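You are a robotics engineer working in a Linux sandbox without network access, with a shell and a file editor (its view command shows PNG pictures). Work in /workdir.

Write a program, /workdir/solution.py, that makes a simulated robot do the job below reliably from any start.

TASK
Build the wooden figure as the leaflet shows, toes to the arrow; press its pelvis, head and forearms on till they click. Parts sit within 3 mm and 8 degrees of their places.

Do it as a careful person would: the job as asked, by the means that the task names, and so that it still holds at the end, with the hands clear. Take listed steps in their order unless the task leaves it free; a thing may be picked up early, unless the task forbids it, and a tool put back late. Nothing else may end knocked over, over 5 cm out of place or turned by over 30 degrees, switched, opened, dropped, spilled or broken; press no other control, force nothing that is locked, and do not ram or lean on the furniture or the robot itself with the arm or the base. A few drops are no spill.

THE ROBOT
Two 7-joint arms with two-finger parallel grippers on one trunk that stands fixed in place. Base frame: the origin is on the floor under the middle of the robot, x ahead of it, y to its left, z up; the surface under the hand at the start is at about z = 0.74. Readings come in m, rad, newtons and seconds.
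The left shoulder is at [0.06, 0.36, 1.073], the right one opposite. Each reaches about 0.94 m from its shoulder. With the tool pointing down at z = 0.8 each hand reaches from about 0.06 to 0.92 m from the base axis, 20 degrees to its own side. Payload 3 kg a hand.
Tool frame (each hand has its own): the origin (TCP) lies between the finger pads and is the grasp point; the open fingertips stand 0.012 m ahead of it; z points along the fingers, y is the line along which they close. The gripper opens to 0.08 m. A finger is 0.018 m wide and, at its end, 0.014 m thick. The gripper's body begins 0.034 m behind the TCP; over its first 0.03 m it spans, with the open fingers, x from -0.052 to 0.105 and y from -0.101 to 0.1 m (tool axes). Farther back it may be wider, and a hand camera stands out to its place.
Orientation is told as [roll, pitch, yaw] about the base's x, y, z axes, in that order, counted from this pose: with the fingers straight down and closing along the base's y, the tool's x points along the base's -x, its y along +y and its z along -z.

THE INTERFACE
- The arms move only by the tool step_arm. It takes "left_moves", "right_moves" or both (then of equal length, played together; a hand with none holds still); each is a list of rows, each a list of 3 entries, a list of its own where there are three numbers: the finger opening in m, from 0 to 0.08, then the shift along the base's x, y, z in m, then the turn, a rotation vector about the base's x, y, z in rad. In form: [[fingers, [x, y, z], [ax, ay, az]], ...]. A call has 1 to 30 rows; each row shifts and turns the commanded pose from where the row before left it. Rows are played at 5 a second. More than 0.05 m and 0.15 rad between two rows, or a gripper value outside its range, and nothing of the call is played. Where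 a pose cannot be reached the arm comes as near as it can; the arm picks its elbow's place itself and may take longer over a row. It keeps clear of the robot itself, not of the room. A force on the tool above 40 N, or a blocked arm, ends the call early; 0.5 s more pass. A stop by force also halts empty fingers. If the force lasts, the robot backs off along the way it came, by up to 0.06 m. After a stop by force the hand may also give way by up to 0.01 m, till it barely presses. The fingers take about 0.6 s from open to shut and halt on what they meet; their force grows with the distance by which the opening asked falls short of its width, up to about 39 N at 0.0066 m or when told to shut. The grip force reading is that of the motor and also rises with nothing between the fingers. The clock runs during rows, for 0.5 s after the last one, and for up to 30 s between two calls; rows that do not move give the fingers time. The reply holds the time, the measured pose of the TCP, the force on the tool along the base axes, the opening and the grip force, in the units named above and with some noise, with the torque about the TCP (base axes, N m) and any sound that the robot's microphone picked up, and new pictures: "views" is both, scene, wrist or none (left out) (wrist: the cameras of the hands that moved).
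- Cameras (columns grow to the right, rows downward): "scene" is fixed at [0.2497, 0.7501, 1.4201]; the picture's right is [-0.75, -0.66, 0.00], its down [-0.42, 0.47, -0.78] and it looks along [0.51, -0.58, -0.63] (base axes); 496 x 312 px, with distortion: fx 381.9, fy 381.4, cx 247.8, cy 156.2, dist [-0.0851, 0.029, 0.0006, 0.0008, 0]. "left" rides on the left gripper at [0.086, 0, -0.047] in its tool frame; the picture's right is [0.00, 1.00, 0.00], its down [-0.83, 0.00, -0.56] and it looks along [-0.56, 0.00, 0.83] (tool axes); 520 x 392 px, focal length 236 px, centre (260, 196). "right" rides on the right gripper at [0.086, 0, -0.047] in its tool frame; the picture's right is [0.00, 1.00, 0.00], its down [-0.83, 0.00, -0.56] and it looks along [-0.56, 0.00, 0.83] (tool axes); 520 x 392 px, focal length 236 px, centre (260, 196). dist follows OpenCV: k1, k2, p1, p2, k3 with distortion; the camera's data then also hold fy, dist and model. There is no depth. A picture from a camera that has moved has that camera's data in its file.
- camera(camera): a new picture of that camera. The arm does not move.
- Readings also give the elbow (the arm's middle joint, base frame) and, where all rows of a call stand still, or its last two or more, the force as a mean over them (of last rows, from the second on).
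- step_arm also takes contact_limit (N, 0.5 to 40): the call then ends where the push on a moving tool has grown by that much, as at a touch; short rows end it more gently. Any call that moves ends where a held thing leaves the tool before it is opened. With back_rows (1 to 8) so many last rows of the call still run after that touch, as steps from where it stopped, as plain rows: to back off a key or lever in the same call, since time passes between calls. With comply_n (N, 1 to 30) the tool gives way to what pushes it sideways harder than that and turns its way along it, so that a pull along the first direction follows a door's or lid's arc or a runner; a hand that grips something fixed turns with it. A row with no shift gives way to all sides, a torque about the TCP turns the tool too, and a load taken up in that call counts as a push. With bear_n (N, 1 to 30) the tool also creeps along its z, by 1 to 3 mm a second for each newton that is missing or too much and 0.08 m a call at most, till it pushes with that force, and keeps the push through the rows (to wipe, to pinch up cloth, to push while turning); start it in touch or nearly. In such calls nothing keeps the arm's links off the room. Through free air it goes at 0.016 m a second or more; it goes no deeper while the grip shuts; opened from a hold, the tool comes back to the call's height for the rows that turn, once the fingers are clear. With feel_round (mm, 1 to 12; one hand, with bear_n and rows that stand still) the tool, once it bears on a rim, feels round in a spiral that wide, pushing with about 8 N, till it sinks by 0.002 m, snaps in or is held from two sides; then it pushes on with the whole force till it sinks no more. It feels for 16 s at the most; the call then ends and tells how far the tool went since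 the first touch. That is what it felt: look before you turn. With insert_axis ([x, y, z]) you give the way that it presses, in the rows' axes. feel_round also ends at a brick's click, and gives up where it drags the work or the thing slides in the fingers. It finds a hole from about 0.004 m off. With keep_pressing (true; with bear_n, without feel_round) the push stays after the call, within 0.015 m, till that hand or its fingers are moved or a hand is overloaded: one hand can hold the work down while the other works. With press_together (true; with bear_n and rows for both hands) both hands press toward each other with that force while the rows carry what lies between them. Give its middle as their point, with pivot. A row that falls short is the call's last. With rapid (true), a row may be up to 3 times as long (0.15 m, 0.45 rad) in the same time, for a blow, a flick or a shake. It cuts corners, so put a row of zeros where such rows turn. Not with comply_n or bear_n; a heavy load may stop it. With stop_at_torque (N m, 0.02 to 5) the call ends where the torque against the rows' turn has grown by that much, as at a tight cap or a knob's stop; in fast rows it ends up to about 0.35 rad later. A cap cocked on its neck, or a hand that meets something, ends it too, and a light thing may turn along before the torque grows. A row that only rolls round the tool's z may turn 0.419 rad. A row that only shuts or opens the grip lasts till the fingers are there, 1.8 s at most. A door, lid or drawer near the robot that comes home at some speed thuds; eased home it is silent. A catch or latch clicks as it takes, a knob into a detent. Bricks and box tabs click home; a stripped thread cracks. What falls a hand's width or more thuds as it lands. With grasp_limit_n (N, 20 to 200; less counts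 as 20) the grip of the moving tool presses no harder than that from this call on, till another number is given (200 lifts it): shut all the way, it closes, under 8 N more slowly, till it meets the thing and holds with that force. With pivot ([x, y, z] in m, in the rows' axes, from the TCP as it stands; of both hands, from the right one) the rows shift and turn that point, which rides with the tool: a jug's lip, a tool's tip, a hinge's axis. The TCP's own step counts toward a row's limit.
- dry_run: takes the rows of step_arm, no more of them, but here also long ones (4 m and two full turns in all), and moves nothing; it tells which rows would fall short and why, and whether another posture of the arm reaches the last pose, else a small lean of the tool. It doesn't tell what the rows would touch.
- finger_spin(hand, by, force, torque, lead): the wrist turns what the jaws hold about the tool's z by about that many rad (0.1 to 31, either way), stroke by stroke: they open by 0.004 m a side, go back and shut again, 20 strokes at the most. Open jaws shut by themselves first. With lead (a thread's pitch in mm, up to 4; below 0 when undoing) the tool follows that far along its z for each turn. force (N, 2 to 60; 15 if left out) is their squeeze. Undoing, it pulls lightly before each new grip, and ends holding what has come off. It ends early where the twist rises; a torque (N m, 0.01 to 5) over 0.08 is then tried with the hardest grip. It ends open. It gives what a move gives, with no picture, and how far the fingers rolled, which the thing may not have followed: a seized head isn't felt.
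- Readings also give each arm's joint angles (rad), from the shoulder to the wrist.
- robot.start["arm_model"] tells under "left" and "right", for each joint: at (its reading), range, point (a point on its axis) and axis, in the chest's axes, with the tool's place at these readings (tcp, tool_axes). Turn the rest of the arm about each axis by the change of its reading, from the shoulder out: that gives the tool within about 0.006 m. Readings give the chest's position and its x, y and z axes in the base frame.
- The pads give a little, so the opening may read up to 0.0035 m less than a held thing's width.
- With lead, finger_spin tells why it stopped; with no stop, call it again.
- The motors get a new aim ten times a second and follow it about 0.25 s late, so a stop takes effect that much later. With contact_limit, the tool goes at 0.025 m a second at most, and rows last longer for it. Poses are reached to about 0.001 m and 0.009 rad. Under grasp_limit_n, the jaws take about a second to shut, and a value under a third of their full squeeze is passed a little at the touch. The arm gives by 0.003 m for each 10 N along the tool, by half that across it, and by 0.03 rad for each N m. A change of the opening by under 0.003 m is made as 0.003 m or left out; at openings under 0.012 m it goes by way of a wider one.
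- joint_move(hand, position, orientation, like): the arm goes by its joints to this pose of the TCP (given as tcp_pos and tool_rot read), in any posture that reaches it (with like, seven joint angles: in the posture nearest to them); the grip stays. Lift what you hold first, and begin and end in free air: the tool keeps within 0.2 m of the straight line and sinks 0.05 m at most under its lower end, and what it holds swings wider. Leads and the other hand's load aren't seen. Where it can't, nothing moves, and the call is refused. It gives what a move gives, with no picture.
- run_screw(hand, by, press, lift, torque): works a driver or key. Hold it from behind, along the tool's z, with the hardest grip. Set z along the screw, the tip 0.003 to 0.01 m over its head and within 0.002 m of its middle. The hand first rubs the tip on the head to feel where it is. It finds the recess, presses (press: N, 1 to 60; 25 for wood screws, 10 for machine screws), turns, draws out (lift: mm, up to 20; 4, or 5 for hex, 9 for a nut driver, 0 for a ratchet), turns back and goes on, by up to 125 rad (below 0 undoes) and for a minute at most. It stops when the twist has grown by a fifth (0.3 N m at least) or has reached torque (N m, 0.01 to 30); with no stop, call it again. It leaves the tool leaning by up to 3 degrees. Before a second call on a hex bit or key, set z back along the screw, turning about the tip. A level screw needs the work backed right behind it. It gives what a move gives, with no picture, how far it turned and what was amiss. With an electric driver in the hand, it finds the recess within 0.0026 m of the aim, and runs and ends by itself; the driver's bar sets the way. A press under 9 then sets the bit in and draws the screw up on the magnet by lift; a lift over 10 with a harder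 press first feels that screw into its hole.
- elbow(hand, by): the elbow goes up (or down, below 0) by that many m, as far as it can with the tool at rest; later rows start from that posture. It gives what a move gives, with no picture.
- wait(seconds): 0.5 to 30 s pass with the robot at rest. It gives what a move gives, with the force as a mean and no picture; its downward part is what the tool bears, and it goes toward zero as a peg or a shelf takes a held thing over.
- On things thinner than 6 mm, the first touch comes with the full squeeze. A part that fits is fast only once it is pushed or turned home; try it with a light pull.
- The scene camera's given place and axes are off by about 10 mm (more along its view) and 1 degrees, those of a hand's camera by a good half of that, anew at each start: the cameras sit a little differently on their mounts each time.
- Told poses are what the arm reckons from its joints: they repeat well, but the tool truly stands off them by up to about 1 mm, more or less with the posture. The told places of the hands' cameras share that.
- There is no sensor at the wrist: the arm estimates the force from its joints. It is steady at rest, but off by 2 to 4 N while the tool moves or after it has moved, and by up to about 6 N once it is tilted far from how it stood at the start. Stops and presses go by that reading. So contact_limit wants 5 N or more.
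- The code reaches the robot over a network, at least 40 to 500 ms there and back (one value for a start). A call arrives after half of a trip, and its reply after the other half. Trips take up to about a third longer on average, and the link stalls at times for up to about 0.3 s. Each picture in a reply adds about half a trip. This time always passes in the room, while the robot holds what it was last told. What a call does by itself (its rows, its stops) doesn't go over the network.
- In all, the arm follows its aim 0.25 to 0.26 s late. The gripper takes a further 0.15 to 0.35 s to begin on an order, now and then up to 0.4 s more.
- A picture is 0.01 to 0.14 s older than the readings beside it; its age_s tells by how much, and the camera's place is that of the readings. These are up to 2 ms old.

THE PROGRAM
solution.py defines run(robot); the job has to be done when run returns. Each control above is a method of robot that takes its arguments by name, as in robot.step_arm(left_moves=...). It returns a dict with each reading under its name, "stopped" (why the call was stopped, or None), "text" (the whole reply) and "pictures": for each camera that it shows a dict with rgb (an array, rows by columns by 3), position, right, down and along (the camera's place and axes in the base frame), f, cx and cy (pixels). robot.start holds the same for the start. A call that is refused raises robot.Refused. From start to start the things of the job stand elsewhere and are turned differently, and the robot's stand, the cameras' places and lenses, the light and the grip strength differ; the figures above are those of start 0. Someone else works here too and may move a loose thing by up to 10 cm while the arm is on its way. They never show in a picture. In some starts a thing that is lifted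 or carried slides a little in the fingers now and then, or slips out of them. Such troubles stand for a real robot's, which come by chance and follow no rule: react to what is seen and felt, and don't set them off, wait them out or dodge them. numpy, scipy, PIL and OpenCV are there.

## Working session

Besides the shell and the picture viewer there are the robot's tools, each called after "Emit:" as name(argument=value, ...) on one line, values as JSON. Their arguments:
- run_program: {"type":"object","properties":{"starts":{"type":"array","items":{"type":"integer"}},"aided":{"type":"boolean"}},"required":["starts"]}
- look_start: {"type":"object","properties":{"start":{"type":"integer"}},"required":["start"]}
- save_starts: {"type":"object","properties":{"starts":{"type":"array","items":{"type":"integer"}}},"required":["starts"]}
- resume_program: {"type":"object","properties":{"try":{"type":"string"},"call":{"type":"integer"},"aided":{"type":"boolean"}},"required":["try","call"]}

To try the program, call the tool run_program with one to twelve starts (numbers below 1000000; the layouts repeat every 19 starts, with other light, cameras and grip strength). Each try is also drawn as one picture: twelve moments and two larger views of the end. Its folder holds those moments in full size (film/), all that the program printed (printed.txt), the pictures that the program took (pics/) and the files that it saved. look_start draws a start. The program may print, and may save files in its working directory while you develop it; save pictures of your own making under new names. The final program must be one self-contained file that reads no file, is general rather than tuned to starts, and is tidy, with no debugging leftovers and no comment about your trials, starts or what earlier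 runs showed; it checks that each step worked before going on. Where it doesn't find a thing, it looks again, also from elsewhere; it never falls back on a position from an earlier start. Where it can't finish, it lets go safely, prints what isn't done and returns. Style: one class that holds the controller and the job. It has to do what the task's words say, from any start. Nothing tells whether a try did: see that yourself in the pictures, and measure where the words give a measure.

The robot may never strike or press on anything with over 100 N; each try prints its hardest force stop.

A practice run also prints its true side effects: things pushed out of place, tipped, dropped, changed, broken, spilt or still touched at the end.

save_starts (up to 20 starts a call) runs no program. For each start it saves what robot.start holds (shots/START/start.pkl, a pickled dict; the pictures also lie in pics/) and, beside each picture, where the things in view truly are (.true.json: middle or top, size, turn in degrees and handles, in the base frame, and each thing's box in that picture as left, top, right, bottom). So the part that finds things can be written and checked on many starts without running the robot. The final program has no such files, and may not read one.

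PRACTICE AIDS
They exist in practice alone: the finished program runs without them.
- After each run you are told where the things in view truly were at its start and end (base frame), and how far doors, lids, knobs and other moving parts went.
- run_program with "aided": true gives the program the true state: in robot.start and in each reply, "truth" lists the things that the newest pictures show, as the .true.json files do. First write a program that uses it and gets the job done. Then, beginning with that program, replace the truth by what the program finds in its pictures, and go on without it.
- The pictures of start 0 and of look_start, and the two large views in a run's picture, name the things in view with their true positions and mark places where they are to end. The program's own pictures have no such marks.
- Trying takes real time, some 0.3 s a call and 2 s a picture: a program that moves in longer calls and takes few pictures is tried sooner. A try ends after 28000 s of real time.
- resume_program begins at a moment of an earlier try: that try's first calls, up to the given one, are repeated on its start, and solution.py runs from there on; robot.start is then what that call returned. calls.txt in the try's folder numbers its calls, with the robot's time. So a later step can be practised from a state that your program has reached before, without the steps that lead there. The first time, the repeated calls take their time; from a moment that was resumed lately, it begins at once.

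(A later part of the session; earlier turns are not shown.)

```bash
cd /workdir/dev; cat kin.py shapes.py motion.py
```

```text
import numpy as np
from scipy.spatial.transform import Rotation

X, Y, Z = np.eye(3)
TOOL_DOWN = np.diag([-1.0, 1.0, -1.0])
REST = np.array([0.0, 0.0, 0.0, 2.1, 0.0, 1.2, -0.8])


def unit(v):
    return np.asarray(v, float) / (np.linalg.norm(v, axis=-1, keepdims=True) + 1e-12)


def pose(position=(0, 0, 0), rotation=np.eye(3)):
    T = np.eye(4)
    T[:3, :3], T[:3, 3] = rotation, position
    return T


def turn(axis, angle):
    return pose(rotation=Rotation.from_rotvec(np.multiply(axis, angle)).as_matrix())


def frame(position, z, x):
    """The pose at position with the given z axis and its x axis as near to x as it can be."""
    z = unit(z)
    y = unit(np.cross(z, x))
    return pose(position, np.column_stack([np.cross(y, z), y, z]))


def inv(T):
    return np.linalg.inv(T)


def apply(T, points):
    return np.asarray(points, float) @ T[:3, :3].T + T[:3, 3]


def arm_from(start, hand):
    model = start["arm_model"][hand]
    chest = pose(start["chest position"], Rotation.from_matrix(np.transpose(start["chest axes"])).as_matrix())
    axes = unit(np.array(model["axis"]) @ chest[:3, :3].T)
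    cross = np.array([np.cross(np.eye(3), a) for a in axes])
    tool = chest @ pose(model["tcp"], Rotation.from_matrix(np.transpose(model["tool_axes"])).as_matrix())
    return dict(at=np.array(model["at"]), range=np.array(model["range"]), axes=axes, cross=cross,
                points=apply(chest, model["point"]), tool=tool)


def forward(arm, q):
    """Joint places, joint axes and tool poses for rows of joint angles."""
    angle = (q - arm["at"])[..., None, None]
    step = np.zeros(q.shape + (4, 4))
    step[..., :3, :3] = np.eye(3) + np.sin(angle) * arm["cross"] + (1 - np.cos(angle)) * (arm["cross"] @ arm["cross"])
    step[..., :3, 3] = arm["points"] - (step[..., :3, :3] @ arm["points"][..., None])[..., 0]
    step[..., 3, 3] = 1
    for j in range(1, 7):
        step[:, j] = step[:, j - 1] @ step[:, j]
    points = (step[..., :3, :3] @ arm["points"][..., None])[..., 0] + step[..., :3, 3]
    return points, (step[..., :3, :3] @ arm["axes"][..., None])[..., 0], step[:, 6] @ arm["tool"]


def settle(arm, goals, q, steps, margin=0.15, pull=0.15):
    """Damped least squares from q to the goal poses; gives the joint angles and which goals were met."""
    low, high = arm["range"][:, 0] + margin, arm["range"][:, 1] - margin
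    low[3] = 0.53
    stiffness = np.array([0.3, 0.3, 1.0, 0.0, 0.3, 0.1, 0.1])
    for k in range(steps + 1):
        points, axes, tool = forward(arm, q)
        twist = Rotation.from_matrix(goals[:, :3, :3] @ tool[:, :3, :3].transpose(0, 2, 1)).as_rotvec()
        error = np.concatenate([goals[:, :3, 3] - tool[:, :3, 3], 0.25 * twist], 1)
        if k == steps:
            return q, np.linalg.norm(error, axis=1) < 0.0015
        J = np.concatenate([np.cross(axes, tool[:, None, :3, 3] - points), 0.25 * axes], 2).transpose(0, 2, 1)
        J = J * np.where((q <= low) | (q >= high), 0.2, 1.0)[:, None]
        wish = (stiffness * (REST - q) + 3 * (np.maximum(low + 0.3 - q, 0) - np.maximum(q - high + 0.3, 0)))
        wish = wish * (pull if k < steps - 4 else 0.0)
        need = error - (J @ wish[..., None])[..., 0]
        dq = wish + (J.transpose(0, 2, 1) @ np.linalg.solve(J @ J.transpose(0, 2, 1) + 1e-4 * np.eye(6), need[..., None]))[..., 0]
        q = np.clip(q + dq / np.maximum(1, abs(dq).max(1, keepdims=True) / 0.5), low, high)


def postures(arm, goals):
    """For each goal, several joint solutions (rows) and their costs, infinite where there is none."""
    seeds = [(q5, q6, q7) for q5, q6 in ((0, 0.9), (1.9, 1.0), (-1.9, 1.0), (0, 2.5)) for q7 in (-2.3, 0.7)]
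    q = np.tile(REST, (len(goals), len(seeds), 1))
    q[..., 4:] = seeds
    out = goals[:, :3, 3] - 0.2 * goals[:, :3, 2] - arm["points"][0]
    q[..., 0] = arm["axes"][0, 2] * np.arctan2(out[:, 1], out[:, 0])[:, None]
    q, met = settle(arm, np.repeat(goals, len(seeds), 0), q.reshape(-1, 7), 26)
    slack = np.minimum(q - arm["range"][:, 0], arm["range"][:, 1] - q).min(1)
    cost = 0.6 * q[:, 2] ** 2 + 0.1 * q[:, 4] ** 2 + 4 * np.maximum(0.45 - slack, 0) + np.maximum(1.2 - q[:, 3], 0)
    return q.reshape(len(goals), -1, 7), np.where(met, cost, np.inf).reshape(len(goals), -1)
from kin import *
from scipy.spatial import ConvexHull
from types import SimpleNamespace

TABLE = 0.74
BOARD = TABLE + 0.008
NOTHING, WOOD, HOLE, STEEL, DISC, PRINT = range(6)
ARM_SLOPE = np.radians(40)


def lathe(profile, depth=1.0, power=2.0, corners=20):
    """Corners of a body along z from (height, half width) pairs; depth and power make it oval or boxy."""
    a = np.arange(corners) * 2 * np.pi / corners
    ring = np.column_stack([np.cos(a), np.sin(a)])
    ring = np.sign(ring) * abs(ring) ** (2 / power) * [1, depth]
    return np.vstack([np.column_stack([ring * r, np.full(corners, z)]) for z, r in profile])


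def ball(centre, radius, low=-1.0, high=1.0):
    a = np.linspace(np.arcsin(low), np.arcsin(high), 8)
    return lathe(zip(radius * np.sin(a), radius * np.cos(a) + 0.01)) * 1.01 + centre


def block(xs, ys, zs):
    return np.array([(x, y, z) for x in xs for y in ys for z in zs], float)


def mouth(z, radius, x=0.0):
    return HOLE, lathe([(z - 0.1, radius), (z + 0.1, radius)], corners=16) + [x, 0, 0]


def pin(low, high, radius):
    return lathe([(low, radius), (high - radius, radius), (high - 0.3 * radius, 0.75 * radius), (high, 0.3 * radius)], corners=10)


def shoulder(side):
    """The frame of a shoulder pin on the chest, in mm."""
    return frame([29 * side, 0, 41], [np.cos(ARM_SLOPE) * side, 0, np.sin(ARM_SLOPE)], [side, 0, -1])


def convex(material, corners):
    """A convex piece from points in mm."""
    hull = ConvexHull(corners / 1000)
    corners = hull.points[hull.vertices]
    centre = (corners.min(0) + corners.max(0)) / 2
    cones = hull.points[hull.simplices] - centre
    inside = centre + np.average(cones.sum(1) / 4, 0, abs(np.linalg.det(cones)))
    return SimpleNamespace(material=material, corners=corners, faces=np.unique(hull.equations.round(6), axis=0),
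                           inside=inside, volume=hull.volume,
                           centre=centre, radius=np.linalg.norm(corners - centre, axis=1).max())


def skin_of(piece, step):
    """Points spread over a piece's surface."""
    grid = block(*[np.linspace(a, b, int((b - a) / step) + 2) for a, b in zip(piece.corners.min(0), piece.corners.max(0))])
    depth = grid @ piece.faces[:, :3].T + piece.faces[:, 3]
    return (grid - depth.max(1, keepdims=True) * piece.faces[depth.argmax(1), :3])[abs(depth.max(1)) < step / 2]


def shape(*pieces):
    pieces = [convex(*piece) for piece in pieces]
    skin = [skin_of(piece, 0.008 if piece.material == DISC else 0.004) for piece in pieces if piece.material not in (HOLE, PRINT)]
    wood = [piece for piece in pieces if piece.material in (WOOD, DISC)]
    middle = np.average([piece.inside for piece in wood], 0, [piece.volume for piece in wood])
    return SimpleNamespace(pieces=pieces, skin=np.vstack(skin), middle=middle, volume=sum(piece.volume for piece in wood))


def tube(profile, hole):
    return shape((WOOD, lathe(profile)), mouth(0, hole), mouth(profile[-1][0], hole))


FOOTPRINT = np.vstack([lathe([(22, 7), (22.3, 7)]) + [x, y, 0] for x in (-5, 5) for y in (7, -32)])
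SHAPES = {
    "base": shape((DISC, lathe([(0, 68), (20, 68), (22, 66)], corners=40)),
                  (PRINT, FOOTPRINT + [14, 0, 0]), (PRINT, FOOTPRINT - [14, 0, 0]),
                  (PRINT, np.vstack([block([-7.5, 7.5], [-43], [22, 22.3]), block([0], [-56], [22, 22.3])])),
                  (STEEL, pin(22, 184, 2) + [14, 0, 0]), (STEEL, pin(22, 184, 2) - [14, 0, 0])),
    "foot": shape((WOOD, block([-9, 9], [-7, 10], [0, 15])),
                  (WOOD, np.vstack([block([-9, 9], [-7], [0, 15]), block([-10, 10], [-27], [0, 8.5]),
                                    block([-5.5, 5.5], [-35], [0, 6.2])])), mouth(0, 3.3), mouth(15, 3.3)),
    "shin": tube([(0, 6), (3, 7.1), (27, 8.9), (40, 10), (50, 9.7), (55, 8.8), (58, 7.5)], 3.3),
    "knee": shape((WOOD, ball([0, 0, 7], 9, -7 / 9, 7 / 9)), mouth(0, 3.3), mouth(14, 3.3)),
    "thigh": tube([(0, 7), (3, 8.4), (15, 9.8), (27, 11.1), (40, 12), (48, 12), (54, 10.7), (58, 7.7)], 3.3),
    "pelvis": shape((WOOD, lathe([(0, 23), (4, 25.3), (10, 26), (19, 25.3), (27, 22.8), (32, 19.6)], 0.558, 2.6, 28)),
                    (STEEL, block([-2.5, 2.5], [-2.5, 2.5], [32, 127])), mouth(0, 3.3, 14), mouth(0, 3.3, -14)),
    "waist": shape((WOOD, ball([0, 0, 8.5], 13, -8.5 / 13, 8.5 / 13)), mouth(0, 4.9), mouth(17, 4.9)),
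    "chest": shape((WOOD, lathe([(0, 18.8), (10, 22.3), (20, 24.5), (32, 26.2), (42, 26), (50, 23)], 0.61, 2.5, 28)),
                   *[(WOOD, ball(shoulder(side)[:3, 3], 9.5)) for side in (1, -1)],
                   *[(STEEL, apply(shoulder(side), pin(9, 27.5, 2.3))) for side in (1, -1)],
                   *[(HOLE, block([-3.8, 3.8], [-3.8, 3.8], [z - 0.1, z + 0.1])) for z in (0, 50)]),
    "neck": tube([(0, 7.3), (1.5, 8.5), (10.5, 8.5), (12, 7.3)], 4.9),
    "head": shape((WOOD, lathe([(0, 8.3), (5, 10.9), (12, 13.2), (19, 14.4), (25, 14.5), (31, 13.4), (36, 10.9), (39.5, 6.2),
                                (41, 1.5)])), mouth(0, 4.9)),
    "upper arm": shape((WOOD, lathe([(0, 7.2), (3, 8.3), (10, 9), (25, 8.3), (42, 6.8)])), (WOOD, ball([0, 0, 45.8], 7, -0.8, 0.72)),
                       (STEEL, pin(50.8, 61, 2)), mouth(0, 3.3)),
    "forearm": shape((WOOD, lathe([(0, 5.6), (3, 7.1), (10, 7.6), (38, 5.2)])), (WOOD, ball([0, 0, 41.2], 5)),
                     (WOOD, ball([0, 0, 0], 1) * [8.4, 4.2, 14.6] + [0, 0, 56.3]), mouth(0, 3)),
}
STOCK = ["base", "pelvis", "waist", "chest", "neck", "head"] + 2 * ["foot", "shin", "knee", "thigh", "upper arm", "forearm"]


def pierce(piece, T, origin, rays):
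    """How far along each ray the piece at pose T is met; infinite where it is missed."""
    origin, rays = apply(inv(T), origin), rays @ T[:3, :3]
    depth = np.full(len(rays), np.inf)
    near = np.linalg.norm(np.cross(piece.centre - origin, unit(rays)), axis=1) < piece.radius
    if near.any():
        slope = rays[near] @ piece.faces[:, :3].T + 1e-12
        reach = -(piece.faces[:, :3] @ origin + piece.faces[:, 3]) / slope
        enter, leave = np.where(slope < 0, reach, 0).max(1), np.where(slope > 0, reach, np.inf).min(1)
        depth[near] = np.where(enter < leave, enter, np.inf)
    return depth


def gripper_boxes(opening):
    """Boxes (low and high corner, tool frame) around the gripper; the first four are the fingers."""
    w = opening * 500
    fingers = [[(-9, w, -10), (9, w + 15, 12)], [(-11, w + 2, -34), (11, w + 27, -10)]]
    fingers += [[(a[0], -b[1], a[2]), (b[0], -a[1], b[2])] for a, b in fingers]
    body = [[(-21, -102, -100), (21, 102, -34)], [(-53, -17, -100), (0, 17, -44)], [(0, -9, -105), (90, 9, -55)],
            [(64, -16, -70), (107, 16, -33)], [(-48, -48, -200), (48, 48, -95)], [(-25, -102, -145), (25, 102, -95)]]
    return np.array(fingers + body) / 1000


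def box_distance(boxes, points):
    """Distance of each point from the nearest of the boxes."""
    points = points.astype(np.float32)[..., None, :]
    gap = np.maximum(np.maximum(boxes[:, 0].astype(np.float32) - points, points - boxes[:, 1].astype(np.float32)), 0)
    return np.sqrt(np.einsum("...i,...i", gap, gap).min(-1))


def board_distance(boards, points):
    """How far points lie beside the nearest board; below zero over it."""
    return np.min([(abs(apply(inv(T), points)[..., :2]) - half).max(-1) for T, half in boards], 0, initial=1.0)
from shapes import *
from scipy.spatial import cKDTree
from scipy.sparse.csgraph import dijkstra
import itertools

HANDS = {"left": 1, "right": -1}
OPEN = 0.08
WALL_GAP = 0.02
MOUNT = frame([0.086, 0, -0.047], [-0.56, 0, 0.83], Y)


class Stuck(Exception):
    """A step could not be done as planned."""


def euler(R):
    """Roll, pitch and yaw of a tool orientation, as the robot tells them."""
    R = R @ TOOL_DOWN
    roll = np.arctan2(R[2, 1], R[2, 2])
    R = R @ turn(X, -roll)[:3, :3]
    return [roll, np.arctan2(-R[2, 0], R[2, 2]), np.arctan2(-R[0, 1], R[1, 1])]


def shifted(T, by):
    return pose(T[:3, 3] + by, T[:3, :3])


def gap(A, B):
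    """The shift and the turn, in base axes, that lead from pose A to pose B."""
    return B[:3, 3] - A[:3, 3], Rotation.from_matrix(B[:3, :3] @ A[:3, :3].T).as_rotvec()


def aimed(eye, at, heading):
    """The tool pose that puts its camera at eye, looking at a point, with the fingers toward heading."""
    along = unit(np.subtract(at, eye))
    return frame(eye, along, np.cross(heading, along)) @ inv(MOUNT)


def arm_balls(arm, q):
    """Centres and radii of balls around the forearm, the wrist and (the last five) the gripper."""
    points, axes, tool = forward(arm, q)
    elbow, wrist = points[:, 3], points[:, 4]
    balls = [(elbow + share * (wrist - elbow), 0.07) for share in (0.3, 0.55, 0.8)]
    balls += [(elbow + side * 0.06 * axes[:, 3], 0.075) for side in (1, -1)]
    balls += [(wrist + side * 0.055 * axes[:, 5], 0.06) for side in (1, -1)]
    local = [((0, 0, -0.2), 0.055), ((0, 0, -0.25), 0.05), ((0, 0, -0.01), 0.035), ((0, 0, -0.09), 0.06),
             ((0, 0.07, -0.08), 0.055), ((0, -0.07, -0.08), 0.055), ((0.08, 0, -0.055), 0.035)]
    balls += [(tool[:, :3, 3] + tool[:, :3, :3] @ centre, radius) for centre, radius in local]
    return np.stack([centre for centre, _ in balls], 1), np.array([radius for _, radius in balls]), tool


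def other(hand):
    return "right" if hand == "left" else "left"


def backed(T, by):
    """A tool pose drawn back along the fingers."""
    return T @ pose([0, 0, -by])


class Motion:
    def __init__(self, robot):
        self.robot = robot
        self.state = dict(robot.start)
        self.clicks = 0
        self.arms = {hand: arm_from(robot.start, hand) for hand in HANDS}
        self.opening = {hand: OPEN for hand in HANDS}
        self.held = {hand: None for hand in HANDS}
        self.trail = {hand: [self.joints(hand)] for hand in HANDS}
        self.parking = {}
        for hand, side in HANDS.items():
            q, cost = postures(self.arms[hand], frame([0.34, 0.38 * side, 1.14], -Z, -X)[None])
            self.parking[hand] = q[0, cost.argmin()]
        self.random = np.random.default_rng(0)
        self.way_out = {hand: None for hand in HANDS}
        self.parts = [SimpleNamespace(number=k, kind=kind, T=None, mounted=kind == "base") for k, kind in enumerate(STOCK)]
        self.base, self.boards = self.parts[0], []
        self.mount_error = {hand: np.zeros(6) for hand in HANDS}
        self.fixtures = block(np.arange(0.3, 1.0, 0.02), np.arange(-0.6, 0.7, 0.02), [TABLE + 0.19])
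        self.fixtures[(self.fixtures[:, 0] > 0.75) & (self.fixtures[:, 1] > -0.05), 2] = TABLE + 0.25
        self.front, self.back, self.end = 0.3, 1.0, -0.52

    # ---- moving ----

    def call(self, control, **arguments):
        reply = getattr(self.robot, control)(**arguments)
        self.state.update(reply)
        self.clicks += sum(line.count("snap") + line.count("click") for line in reply["text"].splitlines() if line.startswith("heard"))
        return reply

    def tool(self, hand):
        rotation = Rotation.from_euler("xyz", self.state[hand + "_tool_rot"]).as_matrix()
        return pose(self.state[hand + "_tcp_pos"], rotation @ TOOL_DOWN)

    def joints(self, hand):
        return np.array(self.state[hand + "_joint angles"])

    def width(self, hand):
        return self.state[hand + "_grip_width"]

    def rows(self, hand, goals, step):
        """Rows that lead the tool from pose to pose in straight lines."""
        rows = []
        for here, goal in zip([self.tool(hand)] + goals, goals):
            shift, twist = gap(here, goal)
            count = min(int(max(np.linalg.norm(shift) / step, np.linalg.norm(twist) / 0.08)) + 1, 29 // len(goals))
            rows += [[self.opening[hand], list(shift / count), list(twist / count)]] * count
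        return rows + [[self.opening[hand], [0, 0, 0], [0, 0, 0]]]

    def slide(self, hand, *goals, step=0.015, **options):
        return self.call("step_arm", **{hand + "_moves": self.rows(hand, list(goals), step)}, **options)

    def fingers(self, hand, opening, rows=3, **options):
        self.opening[hand] = opening
        return self.call("step_arm", **{hand + "_moves": [[opening, [0, 0, 0], [0, 0, 0]]] * rows}, **options)

    def standing(self, *ignored):
        """The parts whose places are known and that are in no hand."""
        return [part for part in self.parts if part.T is not None and part not in ignored + tuple(self.held.values())]

    def obstacles(self, *ignored):
        return np.vstack([self.fixtures] + [apply(part.T, SHAPES[part.kind].skin) for part in self.standing(*ignored)])

    def level(self, points):
        """The height of what lies under points: the table, a board or the figure's base."""
        z = np.where(board_distance(self.boards, points) < 0.002, BOARD, TABLE)
        if self.base in self.standing():
            z = np.where(np.linalg.norm(points[..., :2] - self.base.T[:2, 3], axis=-1) < 0.069, TABLE + 0.022, z)
        return z

    def wall_distance(self, points):
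        return np.minimum(self.back - points[..., 0], points[..., 1] - self.end + WALL_GAP)

    def gripper_room(self, tools, opening, points):
        """How far the gripper stays from the points, the table and the walls at each tool pose, up to 3 cm."""
        tools, boxes = np.array(tools), gripper_boxes(opening)
        corners = np.vstack([block(*box.T) for box in boxes])
        low, high = corners.min(0) - 0.03, corners.max(0) + 0.03
        middle = tools[:, :3, 3] - 0.08 * tools[:, :3, 2]
        points = points[((points > middle.min(0) - 0.19) & (points < middle.max(0) + 0.19)).all(1)]
        room = []
        for T in tools:
            local = (points - T[:3, 3]) @ T[:3, :3]
            local = local[((local > low) & (local < high)).all(1)]
            room.append(box_distance(boxes, local).min(initial=0.03))
        placed = corners @ tools[:, :3, :3].transpose(0, 2, 1) + tools[:, None, :3, 3]
        return np.minimum(room, np.minimum(placed[..., 2] - self.level(placed) + 0.002, self.wall_distance(placed) - 0.005).min(1))

    def arm_room(self, hand, q, tree):
        """How far the arm behind the gripper stays from obstacles, walls and the other arm in each posture."""
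        centres, radii, _ = arm_balls(self.arms[hand], q)
        second = other(hand)
        aside = self.joints(second) if self.held[second] else self.parking[second]
        apart = np.linalg.norm(centres[:, :, None] - arm_balls(self.arms[second], aside[None])[0], axis=-1) - radii[:, None] - radii
        centres, radii = centres[:, :-5], radii[:-5]
        near = np.minimum(tree.query(centres, distance_upper_bound=0.12)[0], self.wall_distance(centres))
        near = np.minimum(near, centres[..., 2] - BOARD)
        return np.minimum((near - radii).min(1), apart.min((1, 2)))

    def room(self, hand, q, points, tree):
        """How far the whole arm stays from everything in each posture; what it holds is also kept over the table."""
        tools = forward(self.arms[hand], q)[2]
        room = np.minimum(self.arm_room(hand, q, tree), self.gripper_room(tools, self.width(hand), points))
        part = self.held[hand]
        if part:
            skin = apply(part.grip, SHAPES[part.kind].skin[::3]) @ tools[:, :3, :3].transpose(0, 2, 1) + tools[:, None, :3, 3]
            near = np.minimum(tree.query(skin, distance_upper_bound=0.03)[0], skin[..., 2] - BOARD)
            room = np.min([room, near.min(1), self.wall_distance(skin).min(1), tools[:, 0, 3] - self.front + 0.01], 0)
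            if part.kind == "base":
                room[(tools @ part.grip)[:, 2, 2] < 0.96] = -1
        return room

    def reach(self, hand, chains, tree):
        """For each chain of nearby tool poses, the best posture at its first pose and its cost (infinite: none)."""
        arm, chains = self.arms[hand], np.array(chains)
        q, cost = postures(arm, chains[:, 0])
        cost = cost + 0.05 * abs(q - self.joints(hand)).max(2)
        which = np.nonzero(np.isfinite(cost))
        if len(which[0]):
            following = q[which]
            fine = self.arm_room(hand, following, tree) > 0.012
            for k in range(1, chains.shape[1]):
                before = following
                following, met = settle(arm, chains[which[0], k], before, 7, margin=0.08, pull=0.0)
                fine &= met & (abs(following - before).max(1) < 0.7) & (self.arm_room(hand, following, tree) > 0.005)
            cost[which] = np.where(fine, cost[which], np.inf)
        best = cost.argmin(1)
        return q[np.arange(len(q)), best], cost.min(1)

    def waypoints(self, hand, start, goal):
        """The start, the goal, and raised, withdrawn or earlier postures to go by."""
        arm, seeds, vias = self.arms[hand], [], []
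        for q, T in zip((start, goal), forward(arm, np.array([start, goal]))[2]):
            inward = unit((arm["points"][0] - T[:3, 3]) * [1, 1, 0])
            for back, rise, draw in ((0.05, 0.02, 0), (0, 0.08, 0), (0.03, 0.16, 0.03), (0.08, 0.05, 0.1), (0, 0.27, 0.12)):
                vias.append(shifted(backed(T, back), rise * Z + draw * inward))
                seeds.append(q)
        q, met = settle(arm, np.array(vias), np.array(seeds), 12, margin=0.1, pull=0.0)
        hubs = start + self.random.uniform(0, 1, (16, 7)) * (goal - start)
        hubs[:, :4] += self.random.uniform(0.3, 1, (16, 1)) * ([0.0, -0.3, 0.0, 2.0] - hubs[:, :4])
        return np.vstack([start, goal, q[met], hubs, self.parking[hand], *self.trail[hand][-5:]])

    def passable(self, hand, ends, rooms, points, tree):
        """Whether the joints can go straight from one posture to another; rooms tell how tight the two ends are."""
        count = int(np.clip(np.linalg.norm((ends[1] - ends[0]) * [40, 40, 30, 30, 18, 18, 8]), 4, 60))
        q, steps = np.linspace(*ends, count), np.arange(count)
        track = forward(self.arms[hand], q)[2][:, :3, 3]
        swing = np.linalg.norm(track - np.linspace(track[0], track[-1], count), axis=1).max()
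        need = np.minimum(0.8 * rooms[0] + 0.002 * (steps - 1), 0.8 * rooms[1] + 0.002 * (steps[::-1] - 1))
        need = np.clip(need, min(0.003, rooms.min() - 0.001), 0.02)
        return (swing < 0.19 and track[:, 2].min() > track[[0, -1], 2].min() - 0.04
                and all((self.room(hand, q[k::3], points, tree) >= need[k::3]).all() for k in range(3)))

    def travel(self, hand, goal, posture=None):
        """Go to a tool pose in free air by the joints, round whatever is in the way; an idle other hand goes aside."""
        if not self.held[other(hand)] and posture is not self.parking[hand]:
            self.park(other(hand))
        arm, points = self.arms[hand], self.obstacles()
        tree = cKDTree(points)
        if posture is None:
            (posture,), (cost,) = self.reach(hand, [[goal]], tree)
            if not np.isfinite(cost):
                raise Stuck("a pose is out of reach")
        nodes = self.waypoints(hand, self.joints(hand), posture)
        tools, rooms = forward(arm, nodes)[2], self.room(hand, nodes, points, tree)
        tools[1] = goal
        length, checked, here = abs(nodes[:, None] - nodes).max(2) + 0.7, set(), 0
        length[2:][rooms[2:] < 0.012] = np.inf
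        while here != 1:
            onward, legs = dijkstra(length.T, indices=1, return_predecessors=True)[1], []
            if onward[here] < 0:
                raise Stuck("there is no free way")
            while not legs or legs[-1][1] != 1:
                at = legs[-1][1] if legs else here
                legs.append((at, onward[at]))
            unchecked = [leg for leg in legs if leg not in checked]
            if unchecked:
                leg = unchecked[-1]
                checked.add(leg)
                if not self.passable(hand, nodes[list(leg)], rooms[list(leg)], points, tree):
                    length[leg] = np.inf
                continue
            ahead = onward[here]
            try:
                reply = self.call("joint_move", hand=hand, position=list(tools[ahead, :3, 3]),
                                  orientation=euler(tools[ahead, :3, :3]), like=list(nodes[ahead]))
            except self.robot.Refused:
                length[here, ahead] = np.inf
                continue
            if reply["stopped"]:
                raise Stuck("the arm was stopped on its way")
            self.trail[hand].append(self.joints(hand))
            here = ahead

    def parked(self, hand):
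        return abs(self.joints(hand) - self.parking[hand]).max() < 0.1

    def park(self, hand):
        if not self.parked(hand):
            self.travel(hand, forward(self.arms[hand], self.parking[hand][None])[2][0], self.parking[hand])
```

```bash
cd /workdir/dev; cat vision.py find.py
```

```text
from motion import *
import cv2
from scipy.optimize import least_squares

FINGER = 6


def told_camera(picture):
    axes = np.column_stack([picture["right"], picture["down"], picture["along"]])
    return pose(picture["position"], Rotation.from_matrix(axes).as_matrix())


def nudged(T, change):
    """A pose shifted and turned in its own axes."""
    return T @ pose(change[:3], Rotation.from_rotvec(change[3:6]).as_matrix())


def project(view, points):
    """Pixel places and depths of points."""
    local = (points - view.T[:3, 3]) @ view.T[:3, :3]
    return local[..., :2] / np.maximum(local[..., 2:], 0.005) * view.f + view.centre, local[..., 2]


def rays_of(view, pixels):
    return np.column_stack([(pixels - view.centre) / view.f, np.ones(len(pixels))]) @ view.T[:3, :3].T


def on_level(view, pixels, z):
    rays = rays_of(view, pixels)
    return view.T[:3, 3] + rays * ((z - view.T[2, 3]) / rays[:, 2:])


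def sample(image, pixels):
    pixels = pixels.astype(np.float32)
    return cv2.remap(image, pixels[..., 0], pixels[..., 1], cv2.INTER_LINEAR)


def in_picture(view, pixels, border=2):
    return ((pixels > border) & (pixels < 2 * view.centre - border)).all(-1)


def colours(rgb):
    """Masks of the table's wood, the boards' blue and pale paper or wall."""
    red, green, blue = np.moveaxis(cv2.GaussianBlur(rgb.astype(np.float32), (0, 0), 1.2) + 1, 2, 0)
    table = (blue < 0.55 * red) & (green > 0.5 * red) & (green < 0.95 * red) & (red > 25)
    board = (red < 0.85 * blue) & (blue > 25)
    return table, board, ~table & ~board & (green > 55) & (blue > 0.7 * red)


def table_matches(views, search):
    """Pixel pairs of the same spots of table grain in pairs of views."""
    cell, half = 0.001, 18
    middle = np.median([on_level(view, view.centre[None], TABLE)[0] for view in views], 0)
    steps = np.arange(-300, 300) * cell
    grid = block(middle[0] + steps, middle[1] + steps, [TABLE]).reshape(600, 600, 3)
    grains, masks, matches = [], [], []
    for view in views:
        pixels, depth = project(view, grid)
        grain = sample(np.log(view.rgb[..., :2].mean(2, dtype=np.float32) + 10), pixels)
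        mask = sample(colours(view.rgb)[0].astype(np.uint8), pixels)
        mask *= (depth > 0) & (np.linalg.norm(grid - view.T[:3, 3], axis=2) < 0.52)
        grains.append((cv2.GaussianBlur(grain, (0, 0), 0.8) - cv2.GaussianBlur(grain, (0, 0), 4)) * cv2.erode(mask, np.ones((5, 5))))
        masks.append(mask.astype(np.float32))
    reach = half + search
    for i, j in itertools.combinations(range(len(views)), 2):
        shared, found = cv2.blur(masks[i] * masks[j], (2 * half + 1,) * 2) > 0.93, []
        for r, c in itertools.product(range(reach, 600 - reach, 30), repeat=2):
            if not shared[r, c]:
                continue
            score = cv2.matchTemplate(grains[j][r - reach:r + reach + 1, c - reach:c + reach + 1],
                                      grains[i][r - half:r + half + 1, c - half:c + half + 1], cv2.TM_CCOEFF_NORMED)
            _, best, _, (b, a) = cv2.minMaxLoc(score)
            if best < 0.5 or min(a, b) < 1 or max(a, b) >= 2 * search:
                continue
            s = score[a - 1:a + 2, b - 1:b + 2]
            mixed = (s[2, 2] + s[0, 0] - s[0, 2] - s[2, 0]) / 4
            curve = [[s[0, 1] + s[2, 1] - 2 * best, mixed], [mixed, s[1, 0] + s[1, 2] - 2 * best]]
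            if np.linalg.det(curve) > 1e-5:
                fine = np.linalg.solve(curve, [(s[0, 1] - s[2, 1]) / 2, (s[1, 0] - s[1, 2]) / 2])
                if abs(fine).max() <= 1:
                    found.append((grid[r, c], grid[r, c] + cell * np.append(fine + [a - search, b - search], 0)))
        if found:
            here, there = np.swapaxes(found, 0, 1)
            matches.append((views[i], project(views[i], here)[0], views[j], project(views[j], there)[0]))
    return matches


def calibrate(views):
    """The error of a hand camera's mount, from the table's grain in several views; and the misfit that is left."""
    error = np.zeros(7)

    def misfit(error):
        for view in views:
            view.T = nudged(view.told, error)
        level = TABLE + error[6]
        apart = [(on_level(a, here, level) - on_level(b, there, level))[:, :2].ravel() for a, here, b, there in matches]
        return 1000 * np.concatenate(apart + [np.full(30, 0.3 * error[6])])

    for search, scales in ((24, (5, 1.5, 0.5)), (6, (0.4,)), (3, (0.3,))):
        matches = table_matches(views, search)
        for scale in scales:
            error = least_squares(misfit, error, loss="cauchy", f_scale=scale, x_scale=0.001).x
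        left = misfit(error)[:-30]
    return error[:6], np.median(abs(left)) / 1000 if len(left) > 200 else np.inf


def finger_pieces(opening):
    """The fingers as they hide things from their own camera, a little enlarged."""
    pieces = []
    for side, w in itertools.product((1, -1), [opening * 500]):
        pad = block([-10.5, 10.5], [side * (w - 1), side * (w + 15)], [-10, 13])
        stem = np.vstack([block([-10.5, 10.5], [side * (w + 4), side * (w + 16)], [-8]),
                          block([-13, 13], [side * (w + 10), side * (w + 30)], [-36])])
        pieces += [convex(FINGER, pad), convex(FINGER, stem)]
    return pieces


def clear_mask(view):
    """Where the fingers and their load leave the picture free."""
    clear = np.ones(view.rgb.shape[:2], np.uint8)
    for pieces, T in view.hand:
        for piece in pieces:
            cv2.fillConvexPoly(clear, cv2.convexHull(project(view, apply(T, piece.corners))[0].astype(np.int32)), 0)
    return clear


def cast(view, pixels, bodies):
    """The material met first at each pixel, the number of its body and its depth; bodies are (pieces, pose)."""
    rays, eye = rays_of(view, pixels), view.T[:3, 3]
    nearest, material, owner = np.full(len(rays), np.inf), np.zeros(len(rays), int), np.full(len(rays), -1)
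    axis = unit(rays.mean(0))
    spread = np.arccos((unit(rays) @ axis).min().clip(-1, 1))
    for number, (pieces, T) in enumerate(bodies):
        for piece in pieces:
            to_centre = apply(T, piece.centre) - eye
            distance = np.linalg.norm(to_centre)
            if np.arccos(np.clip(to_centre @ axis / distance, -1, 1)) < spread + np.arcsin(min(piece.radius / distance, 1)):
                depth = pierce(piece, T, eye, rays)
                first = depth < nearest
                nearest[first], material[first], owner[first] = depth[first], piece.material, number
    return material, owner, nearest


def outline(view, pieces, T, others):
    """Points (in the body's frame) on the visible outlines of a body, with their normals in the picture and materials."""
    points, normals, materials = [], [], []
    for piece in pieces:
        pixels, depth = project(view, apply(T, piece.corners))
        if depth.min() < 0.012:
            continue
        order = cv2.convexHull(pixels.astype(np.float32), returnPoints=False)[:, 0]
        order = np.append(order, order[0])
        edges = np.diff(pixels[order], axis=0)
        run = np.append(0, np.cumsum(np.linalg.norm(edges, axis=1)))
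        count = int(np.clip(run[-1] / (1.5 if piece.material == HOLE else 3), 8, 120))
        places = (np.arange(count) + 0.5) * run[-1] / count
        which = np.searchsorted(run, places) - 1
        share = ((places - run[which]) / (run[which + 1] - run[which]))[:, None]
        points.append(piece.corners[order[which]] * (1 - share) + piece.corners[order[which + 1]] * share)
        normals.append(unit(edges[which, ::-1] * [1, -1]))
        materials.append(np.full(count, piece.material))
    if not points:
        return np.zeros((0, 3)), np.zeros((0, 2)), np.zeros(0, int)
    points, normals, materials = np.vstack(points), np.vstack(normals), np.concatenate(materials)
    pixels = project(view, apply(T, points))[0]
    met, owner, _ = cast(view, np.vstack([pixels - 0.4 * normals, pixels + 1.5 * normals]),
                      [(pieces, T)] + view.hand + others)
    inside, outside = met.reshape(2, -1)
    keep = (inside == materials) & (owner[:len(points)] == 0) & (outside != materials) & (outside != FINGER)
    keep &= in_picture(view, pixels) & ~((materials == WOOD) & (outside == HOLE))
    return points[keep], normals[keep], materials[keep]


def find_edges(view, pixels, normals, materials, reach):
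    """How far along each normal its material ends in the picture, and how clearly."""
    offsets = np.arange(-np.ceil(reach) - 2, np.ceil(reach) + 2.1, 0.5)
    lines = pixels[:, None] + offsets[:, None] * normals[:, None]
    profile = np.zeros(lines.shape[:2], np.float32)
    for material in np.unique(materials):
        chosen = materials == material
        profile[chosen] = sample(view.maps[material], lines[chosen]) / 255
    fall, places = np.maximum(-np.diff(profile), 0), offsets[1:] - 0.25
    smooth = cv2.blur(fall, (5, 1))
    peak = places[(smooth * np.exp(-(places / reach) ** 2)).argmax(1)]
    fall = fall * (abs(places - peak[:, None]) < 2.1)
    clarity = fall.sum(1)
    return (fall * places).sum(1) / (clarity + 1e-6), clarity * (clarity > 0.2)


def fit(kind, T, views, others, slack, turn_slack, axes=np.eye(3), search=0.005, riding=False, near=None):
    """Move a body from pose T till its outlines lie on those in the views.

    slack and turn_slack tell how far it may be off along and about the given axes. A riding body's pose is told
    in the tool's frame. With near, only the outline round that point of the body counts. Gives the pose, the share
    of the outline that was found, and the outline's length.
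    """
    pieces, start = SHAPES[kind].pieces, T
    middle = pieces[0].centre
    spread = np.concatenate([np.broadcast_to(slack, 3), np.broadcast_to(turn_slack, 3)])
    both = np.kron(np.eye(2), axes)
    prior = both @ np.diag(spread ** -2.0) @ both.T
    share = count = 0
    for width in (search, search, max(0.5 * search, 0.0015), 0.0015, 0.001):
        seen = []
        for view in views:
            carrier = view.tool if riding else np.eye(4)
            points, normals, materials = outline(view, pieces, carrier @ T, others)
            if near is not None:
                close = np.linalg.norm(points - near, axis=1) < 0.045
                points, normals, materials = points[close], normals[close], materials[close]
            if len(points):
                pixels, depth = project(view, apply(carrier @ T, points))
                reach = np.clip(width * view.f / depth.mean(), 2.0, 25.0)
                offset, clarity = find_edges(view, pixels, normals, materials, reach)
                seen.append((view, carrier, points, normals, (pixels * normals).sum(1) + offset, clarity, reach))
        if not seen:
            return T, 0.0, 0
        for _ in range(3):
            centre = apply(T, middle)
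            moved = np.concatenate([centre - apply(start, middle), gap(start, T)[1]])
            H, g, found = prior.copy(), -prior @ moved, []
            for view, carrier, points, normals, edge, clarity, reach in seen:
                placed = apply(T, points)
                pixels, depth = project(view, apply(carrier, placed))
                slope = np.column_stack([normals * view.f, -((pixels - view.centre) * normals).sum(1)]) / depth[:, None]
                slope = slope @ view.T[:3, :3].T @ carrier[:3, :3]
                J = np.hstack([slope, np.cross(placed - centre, slope)])
                error = edge - (pixels * normals).sum(1)
                weight = clarity ** 2 / (1 + (error / (0.45 * reach)) ** 2) / 1.2 ** 2
                H, g = H + J.T @ (J * weight[:, None]), g + J.T @ (weight * error)
                found.append((clarity > 0) & (abs(error) < 1.0 + 0.0005 * view.f / depth))
            change = np.linalg.solve(H, g)
            T = pose(centre + change[:3]) @ turn(change[3:], 1) @ pose(-centre) @ T
        found = np.concatenate(found)
        share, count = found.mean(), len(found)
    return T, share, count
from vision import *
from scipy import ndimage
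from scipy.optimize import linear_sum_assignment

UPWARD = {"foot": (Z, -Z, X, -X), "shin": (Z, -Z, Y), "knee": (Z, Y, Y + Z), "thigh": (Z, -Z, Y), "pelvis": (Z, Y),
          "waist": (Z, Y, Y + Z), "chest": (Z, -Z, Y), "neck": (Z, Y), "head": (Z, Y), "upper arm": (Z, Y),
          "forearm": (Z, Y, X)}


def share_seen(views, masks, points, reach=0.6):
    """For a grid of points, the mean of the views' masks (0 to 255) where they show them, and how many do."""
    total, count = np.zeros((2,) + points.shape[:2], np.float32)
    for view, mask in zip(views, masks):
        pixels, depth = project(view, points)
        seen = sample(view.clear, pixels) * (depth > 0.02) * (depth < reach)
        total += seen * sample(mask, pixels).astype(np.float32) / 255
        count += seen
    return total / np.maximum(count, 1), count


def level_grid(xs, ys, z):
    return block(xs, ys, [z]).reshape(len(xs), len(ys), 3)


def regions(mask, grid, least):
    """Corner points, on the grid, of the mask's regions of more than so many cells; the largest first."""
    mask = cv2.morphologyEx(mask.astype(np.uint8), cv2.MORPH_OPEN, np.ones((7, 7)))
    contours = sorted(cv2.findContours(mask, cv2.RETR_EXTERNAL, cv2.CHAIN_APPROX_SIMPLE)[0], key=cv2.contourArea)[::-1]
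    return [grid[c[:, 0, 1], c[:, 0, 0], :2].astype(np.float32) for c in contours if cv2.contourArea(c) > least]


def find_scenery(views):
    """The table's edges, the peg boards (pose and half sizes) and points on the leaflet's easel."""
    xs, ys = np.arange(0.2, 1.35, 0.002), np.arange(-0.85, 0.7, 0.002)
    grid = level_grid(xs, ys, (TABLE + BOARD) / 2)
    masks = np.array([np.array(colours(view.rgb)) & (view.maps[WOOD] < 100) for view in views], np.uint8) * 255
    table, board, paper = [share_seen(views, masks[:, k], grid, 0.9)[0] > 0.6 for k in range(3)]
    across, along = xs[table[:, abs(ys) < 0.45].mean(1) > 0.25], ys[table.mean(0) > 0.15]
    front, back, right = across.min(), across.max(), along.min()
    inside = (grid[..., 0] > front) & (grid[..., 0] < back) & (grid[..., 1] > right)
    boards = []
    for region in regions(board & inside, grid, 3000):
        middle, size, angle = cv2.minAreaRect(region)
        boards.append((pose([*middle, BOARD]) @ turn(Z, np.radians(angle)), np.array(size) / 2 + 0.003))
    easel = [np.zeros((0, 3))]
    for region in regions(paper & inside, grid, 8000)[:1]:
        corners = cv2.approxPolyDP(cv2.convexHull(region), 0.008, True)[:, 0]
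        edges = np.roll(corners, -1, 0) - corners
        lower = edges[:, 1].argmin()
        T = frame([*corners[lower], TABLE], Z, [*edges[lower], 0])
        points = block(np.arange(-0.01, np.linalg.norm(edges[lower]) + 0.015, 0.008), np.arange(0, 0.24, 0.008), np.arange(0, 0.26, 0.008))
        top = np.minimum(2.0 * points[:, 1] + 0.008, 0.25)
        shell = (points[:, 2] > top - 0.016) | (points[:, 0] == points[0, 0]) | (points[:, 0] == points[-1, 0])
        easel.append(apply(T, points[shell & (points[:, 2] <= top)]))
    return (front, back, right), boards, np.vstack(easel)


def find_pegs(views, boards):
    """Places on the boards where something small stands out in all views."""
    marks, pegs = [], []
    for view in views:
        light = (45 * np.log(cv2.GaussianBlur(view.rgb[..., 2].astype(np.float32), (0, 0), 0.6) + 10)).astype(np.uint8)
        marks.append(cv2.multiply(cv2.absdiff(light, cv2.medianBlur(light, 11)), 20))
    for T, half in boards:
        grid = apply(T, level_grid(*[np.arange(0.01 - h, h - 0.01, 0.001) for h in half], 0.002))
        mark = cv2.GaussianBlur(share_seen(views, marks, grid, 0.45)[0], (0, 0), 1)
        pegs += list(grid[(mark > 0.33) & (mark == ndimage.maximum_filter(mark, 21))])
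    return pegs


def nearest_views(views, point, count):
    """The views that show a point best, from ways that differ."""
    seen = []
    for view in views:
        pixels, depth = project(view, point + 0.015 * np.vstack([X, -X, Y, -Y]))
        if depth.min() > 0.03 and in_picture(view, pixels).all() and sample(view.clear, pixels[None]).all():
            seen.append(view)
    lines = np.array([view.T[:3, 3] - point for view in seen]).reshape(-1, 3)
    cost, chosen = np.linalg.norm(lines, axis=1), []
    for _ in range(min(count, len(seen))):
        chosen.append(seen[cost.argmin()])
        best = cost.argmin()
        cost = cost * (1 + 0.5 * np.exp(-(np.linalg.norm(unit(lines) - unit(lines[best]), axis=1) / 0.3) ** 2))
        cost[best] = np.inf
    return chosen


def judge(views, middle, radius, step, others):
    """A function that tells how much more of the views (in square mm each) a body near the middle would explain."""
    samples = []
    for view in views:
        centre, depth = project(view, middle)
        steps = np.arange(-radius, radius, step) * view.f / depth
        pixels = block(centre[0] + steps, centre[1] + steps, [0])[:, :2] + 0.3 * np.outer(np.tile(steps, len(steps)), [0.1, 0])
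        pixels = pixels[in_picture(view, pixels)]
        if len(pixels):
            belief = np.array([sample(layer, pixels[None])[0] for layer in view.maps]) / 255
            belief = np.vstack([belief, np.full(len(pixels), 0.5)])
            material, _, depth = cast(view, pixels, others + view.hand)
            samples.append((view.T[:3, 3], rays_of(view, pixels), belief, material, depth))

    def gain(kind, T):
        total = 0.0
        for eye, rays, belief, before, nearest in samples:
            after = before
            for piece in SHAPES[kind].pieces:
                depth = pierce(piece, T, eye, rays)
                after, nearest = np.where(depth < nearest, piece.material, after), np.minimum(depth, nearest)
            changed = np.nonzero(after != before)[0]
            total += (belief[after[changed], changed] - belief[before[changed], changed]).sum()
            total += (2 * belief[HOLE, after == HOLE] - 1).sum()
        return total * (1000 * step) ** 2 / max(len(samples), 1)

    return gain


def resting(kind, upward, heading, place):
    """The pose in which a part rests at a place with the given way of its own pointing up."""
    R = turn(Z, heading) @ inv(frame([0, 0, 0], upward, -Y if abs(unit(upward)[2]) > 0.9 else Z))
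    middle = apply(R, SHAPES[kind].middle)
    return shifted(R, place - [middle[0], middle[1], apply(R, SHAPES[kind].skin)[:, 2].min()])


def guesses(kind, place, heading, headings=4):
    """Poses in which a part may rest at a place, where the wood that was seen stretches along heading."""
    for upward in UPWARD[kind]:
        on_end = abs(unit(upward)[2]) > 0.9
        count = 1 if on_end and kind not in ("foot", "chest", "pelvis", "forearm") else 8 if kind in ("knee", "waist", "neck") else headings
        for k in range(count):
            yield resting(kind, upward, heading + 2 * np.pi * k / count, place)


def identify(views, cloud, kinds, level, others, expected=()):
    """For a cloud of wooden points, each kind's best pose there and how well it explains the views."""
    middle = cloud.mean(0)
    views = nearest_views(views, middle, 4) or views
    others = [(pieces, T) for pieces, T in others if np.linalg.norm(T[:2, 3] - middle[:2]) < 0.2]
    radius = np.linalg.norm(cloud - middle, axis=1).max() + 0.015
    rough, fine = judge(views, middle, radius, radius / 20, others), judge(views, middle, radius, radius / 40, others)
    tree = cKDTree(cloud[:, :2])
    thickest = cloud[max(tree.query_ball_point(cloud[:, :2], 0.018), key=len)]
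    trials = [(rough(kind, T), kind, T) for kind, T in expected]
    for points in [cloud, thickest] if np.linalg.norm((thickest.mean(0) - middle)[:2]) > 0.005 else [cloud]:
        stretch = np.linalg.eigh(np.cov(points[:, :2].T))[1][:, 1]
        place = np.append(points.mean(0)[:2], level(points.mean(0)))
        trials += [(rough(kind, T), kind, T) for kind in kinds for T in guesses(kind, place, np.arctan2(stretch[1], stretch[0]))]
    trials.sort(key=lambda trial: -trial[0])
    found, tried = {}, []
    for score, kind, T in trials:
        way = (kind, round(T[2, 2]))
        if score > 0.55 * trials[0][0] > 0 and tried.count(way) < 2 and len(tried) < 12:
            tried.append(way)
            T, share, _ = fit(kind, T, views, others, *leeway(T), search=0.006)
            if 0.95 < abs(T[2, 2]) < 0.9999:
                T = frame(T[:3, 3], Z * T[2, 2], T[:3, 0])
                T, share, _ = fit(kind, T, views, others, *leeway(T), search=0.003)
            score = fine(kind, T) * (0.75 + 0.25 * share) * (1.03 if T[2, 2] > 0.99 else 1.0)
            found[kind] = max(found.get(kind, (-np.inf, T)), (score, T), key=lambda result: result[0])
    return found


def leeway(T):
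    """How far a resting part's guessed pose may be off: little in height and tilt where it stands on end."""
    return ([0.004, 0.004, 0.001], [0.003, 0.003, 0.4]) if abs(T[2, 2]) > 0.995 else ([0.004, 0.004, 0.003], 0.25)


def wooden_clouds(views, level, low, high, bodies):
    """Clouds of points in a stretch of the table that look wooden in all views and belong to no known body."""
    xs, ys, zs = np.arange(low[0], high[0], 0.004), np.arange(low[1], high[1], 0.004), TABLE + np.arange(0.005, 0.08, 0.006)
    points = block(xs, ys, zs).reshape(len(xs), -1, 3)
    share, count = share_seen(views, [view.maps[WOOD] for view in views], points, 0.55)
    solid = (share > 0.72) & (count >= 2)
    free = points[solid][:, 2] > level(points[solid])
    for pieces, T in bodies:
        for piece in pieces:
            free &= (apply(inv(T), points[solid]) @ piece.faces[:, :3].T + piece.faces[:, 3]).max(1) > 0.005
    solid[solid] = free
    labels, count = ndimage.label(solid.reshape(len(xs), len(ys), -1))
    labels, points = labels[labels > 0], points[solid]
    return [cloud for cloud in (points[labels == k + 1] for k in range(count)) if len(cloud) >= 10 and cloud[:, 2].min() < TABLE + 0.04]


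def find_parts(views, kinds, level, low, high, bodies):
    """The loose parts, out of the given kinds, that the views show in a stretch of the table: (kind, pose) pairs."""
    kinds, found = list(kinds), []
    while kinds:
        known = bodies + [(SHAPES[kind].pieces, T) for kind, T in found]
        results = [identify(views, cloud, set(kinds), level, known) for cloud in wooden_clouds(views, level, low, high, known)]
        scores = np.array([[max(result.get(kind, (0,))[0], 0) for kind in kinds] for result in results]).reshape(-1, len(kinds))
        new = [(kinds[k], results[n][kinds[k]][1]) for n, k in zip(*linear_sum_assignment(-scores))
               if scores[n, k] > 0.35e6 * SHAPES[kinds[k]].volume ** (2 / 3)]
        if not new:
            break
        for kind, _ in new:
            kinds.remove(kind)
        found += new
    return found


def find_base(views):
    """The pose of the figure's base, or None."""
    grid = level_grid(np.arange(0.25, 1.05, 0.004), np.arange(-0.65, 0.65, 0.004), TABLE + 0.022)
    share, count = share_seen(views, [cv2.add(view.maps[DISC], view.maps[PRINT]) for view in views], grid)
    disc = cv2.getStructuringElement(cv2.MORPH_ELLIPSE, (35, 35)).astype(np.float32)
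    match = cv2.filter2D(share * (count > 0), -1, disc / disc.sum())
    if match.max() < 0.5:
        return None
    middle = grid[np.unravel_index(match.argmax(), match.shape)]
    views = nearest_views(views, middle, 4)
    gain = judge(views, middle, 0.06, 0.003, [])
    T = max((pose([*middle[:2], TABLE]) @ turn(Z, yaw) for yaw in np.arange(0, 2 * np.pi, np.pi / 12)), key=lambda T: gain("base", T))
    T, share, _ = fit("base", T, views, [], [0.005, 0.005, 0.001], [0.003, 0.003, 0.2], search=0.008)
    return T if share > 0.4 else None
```

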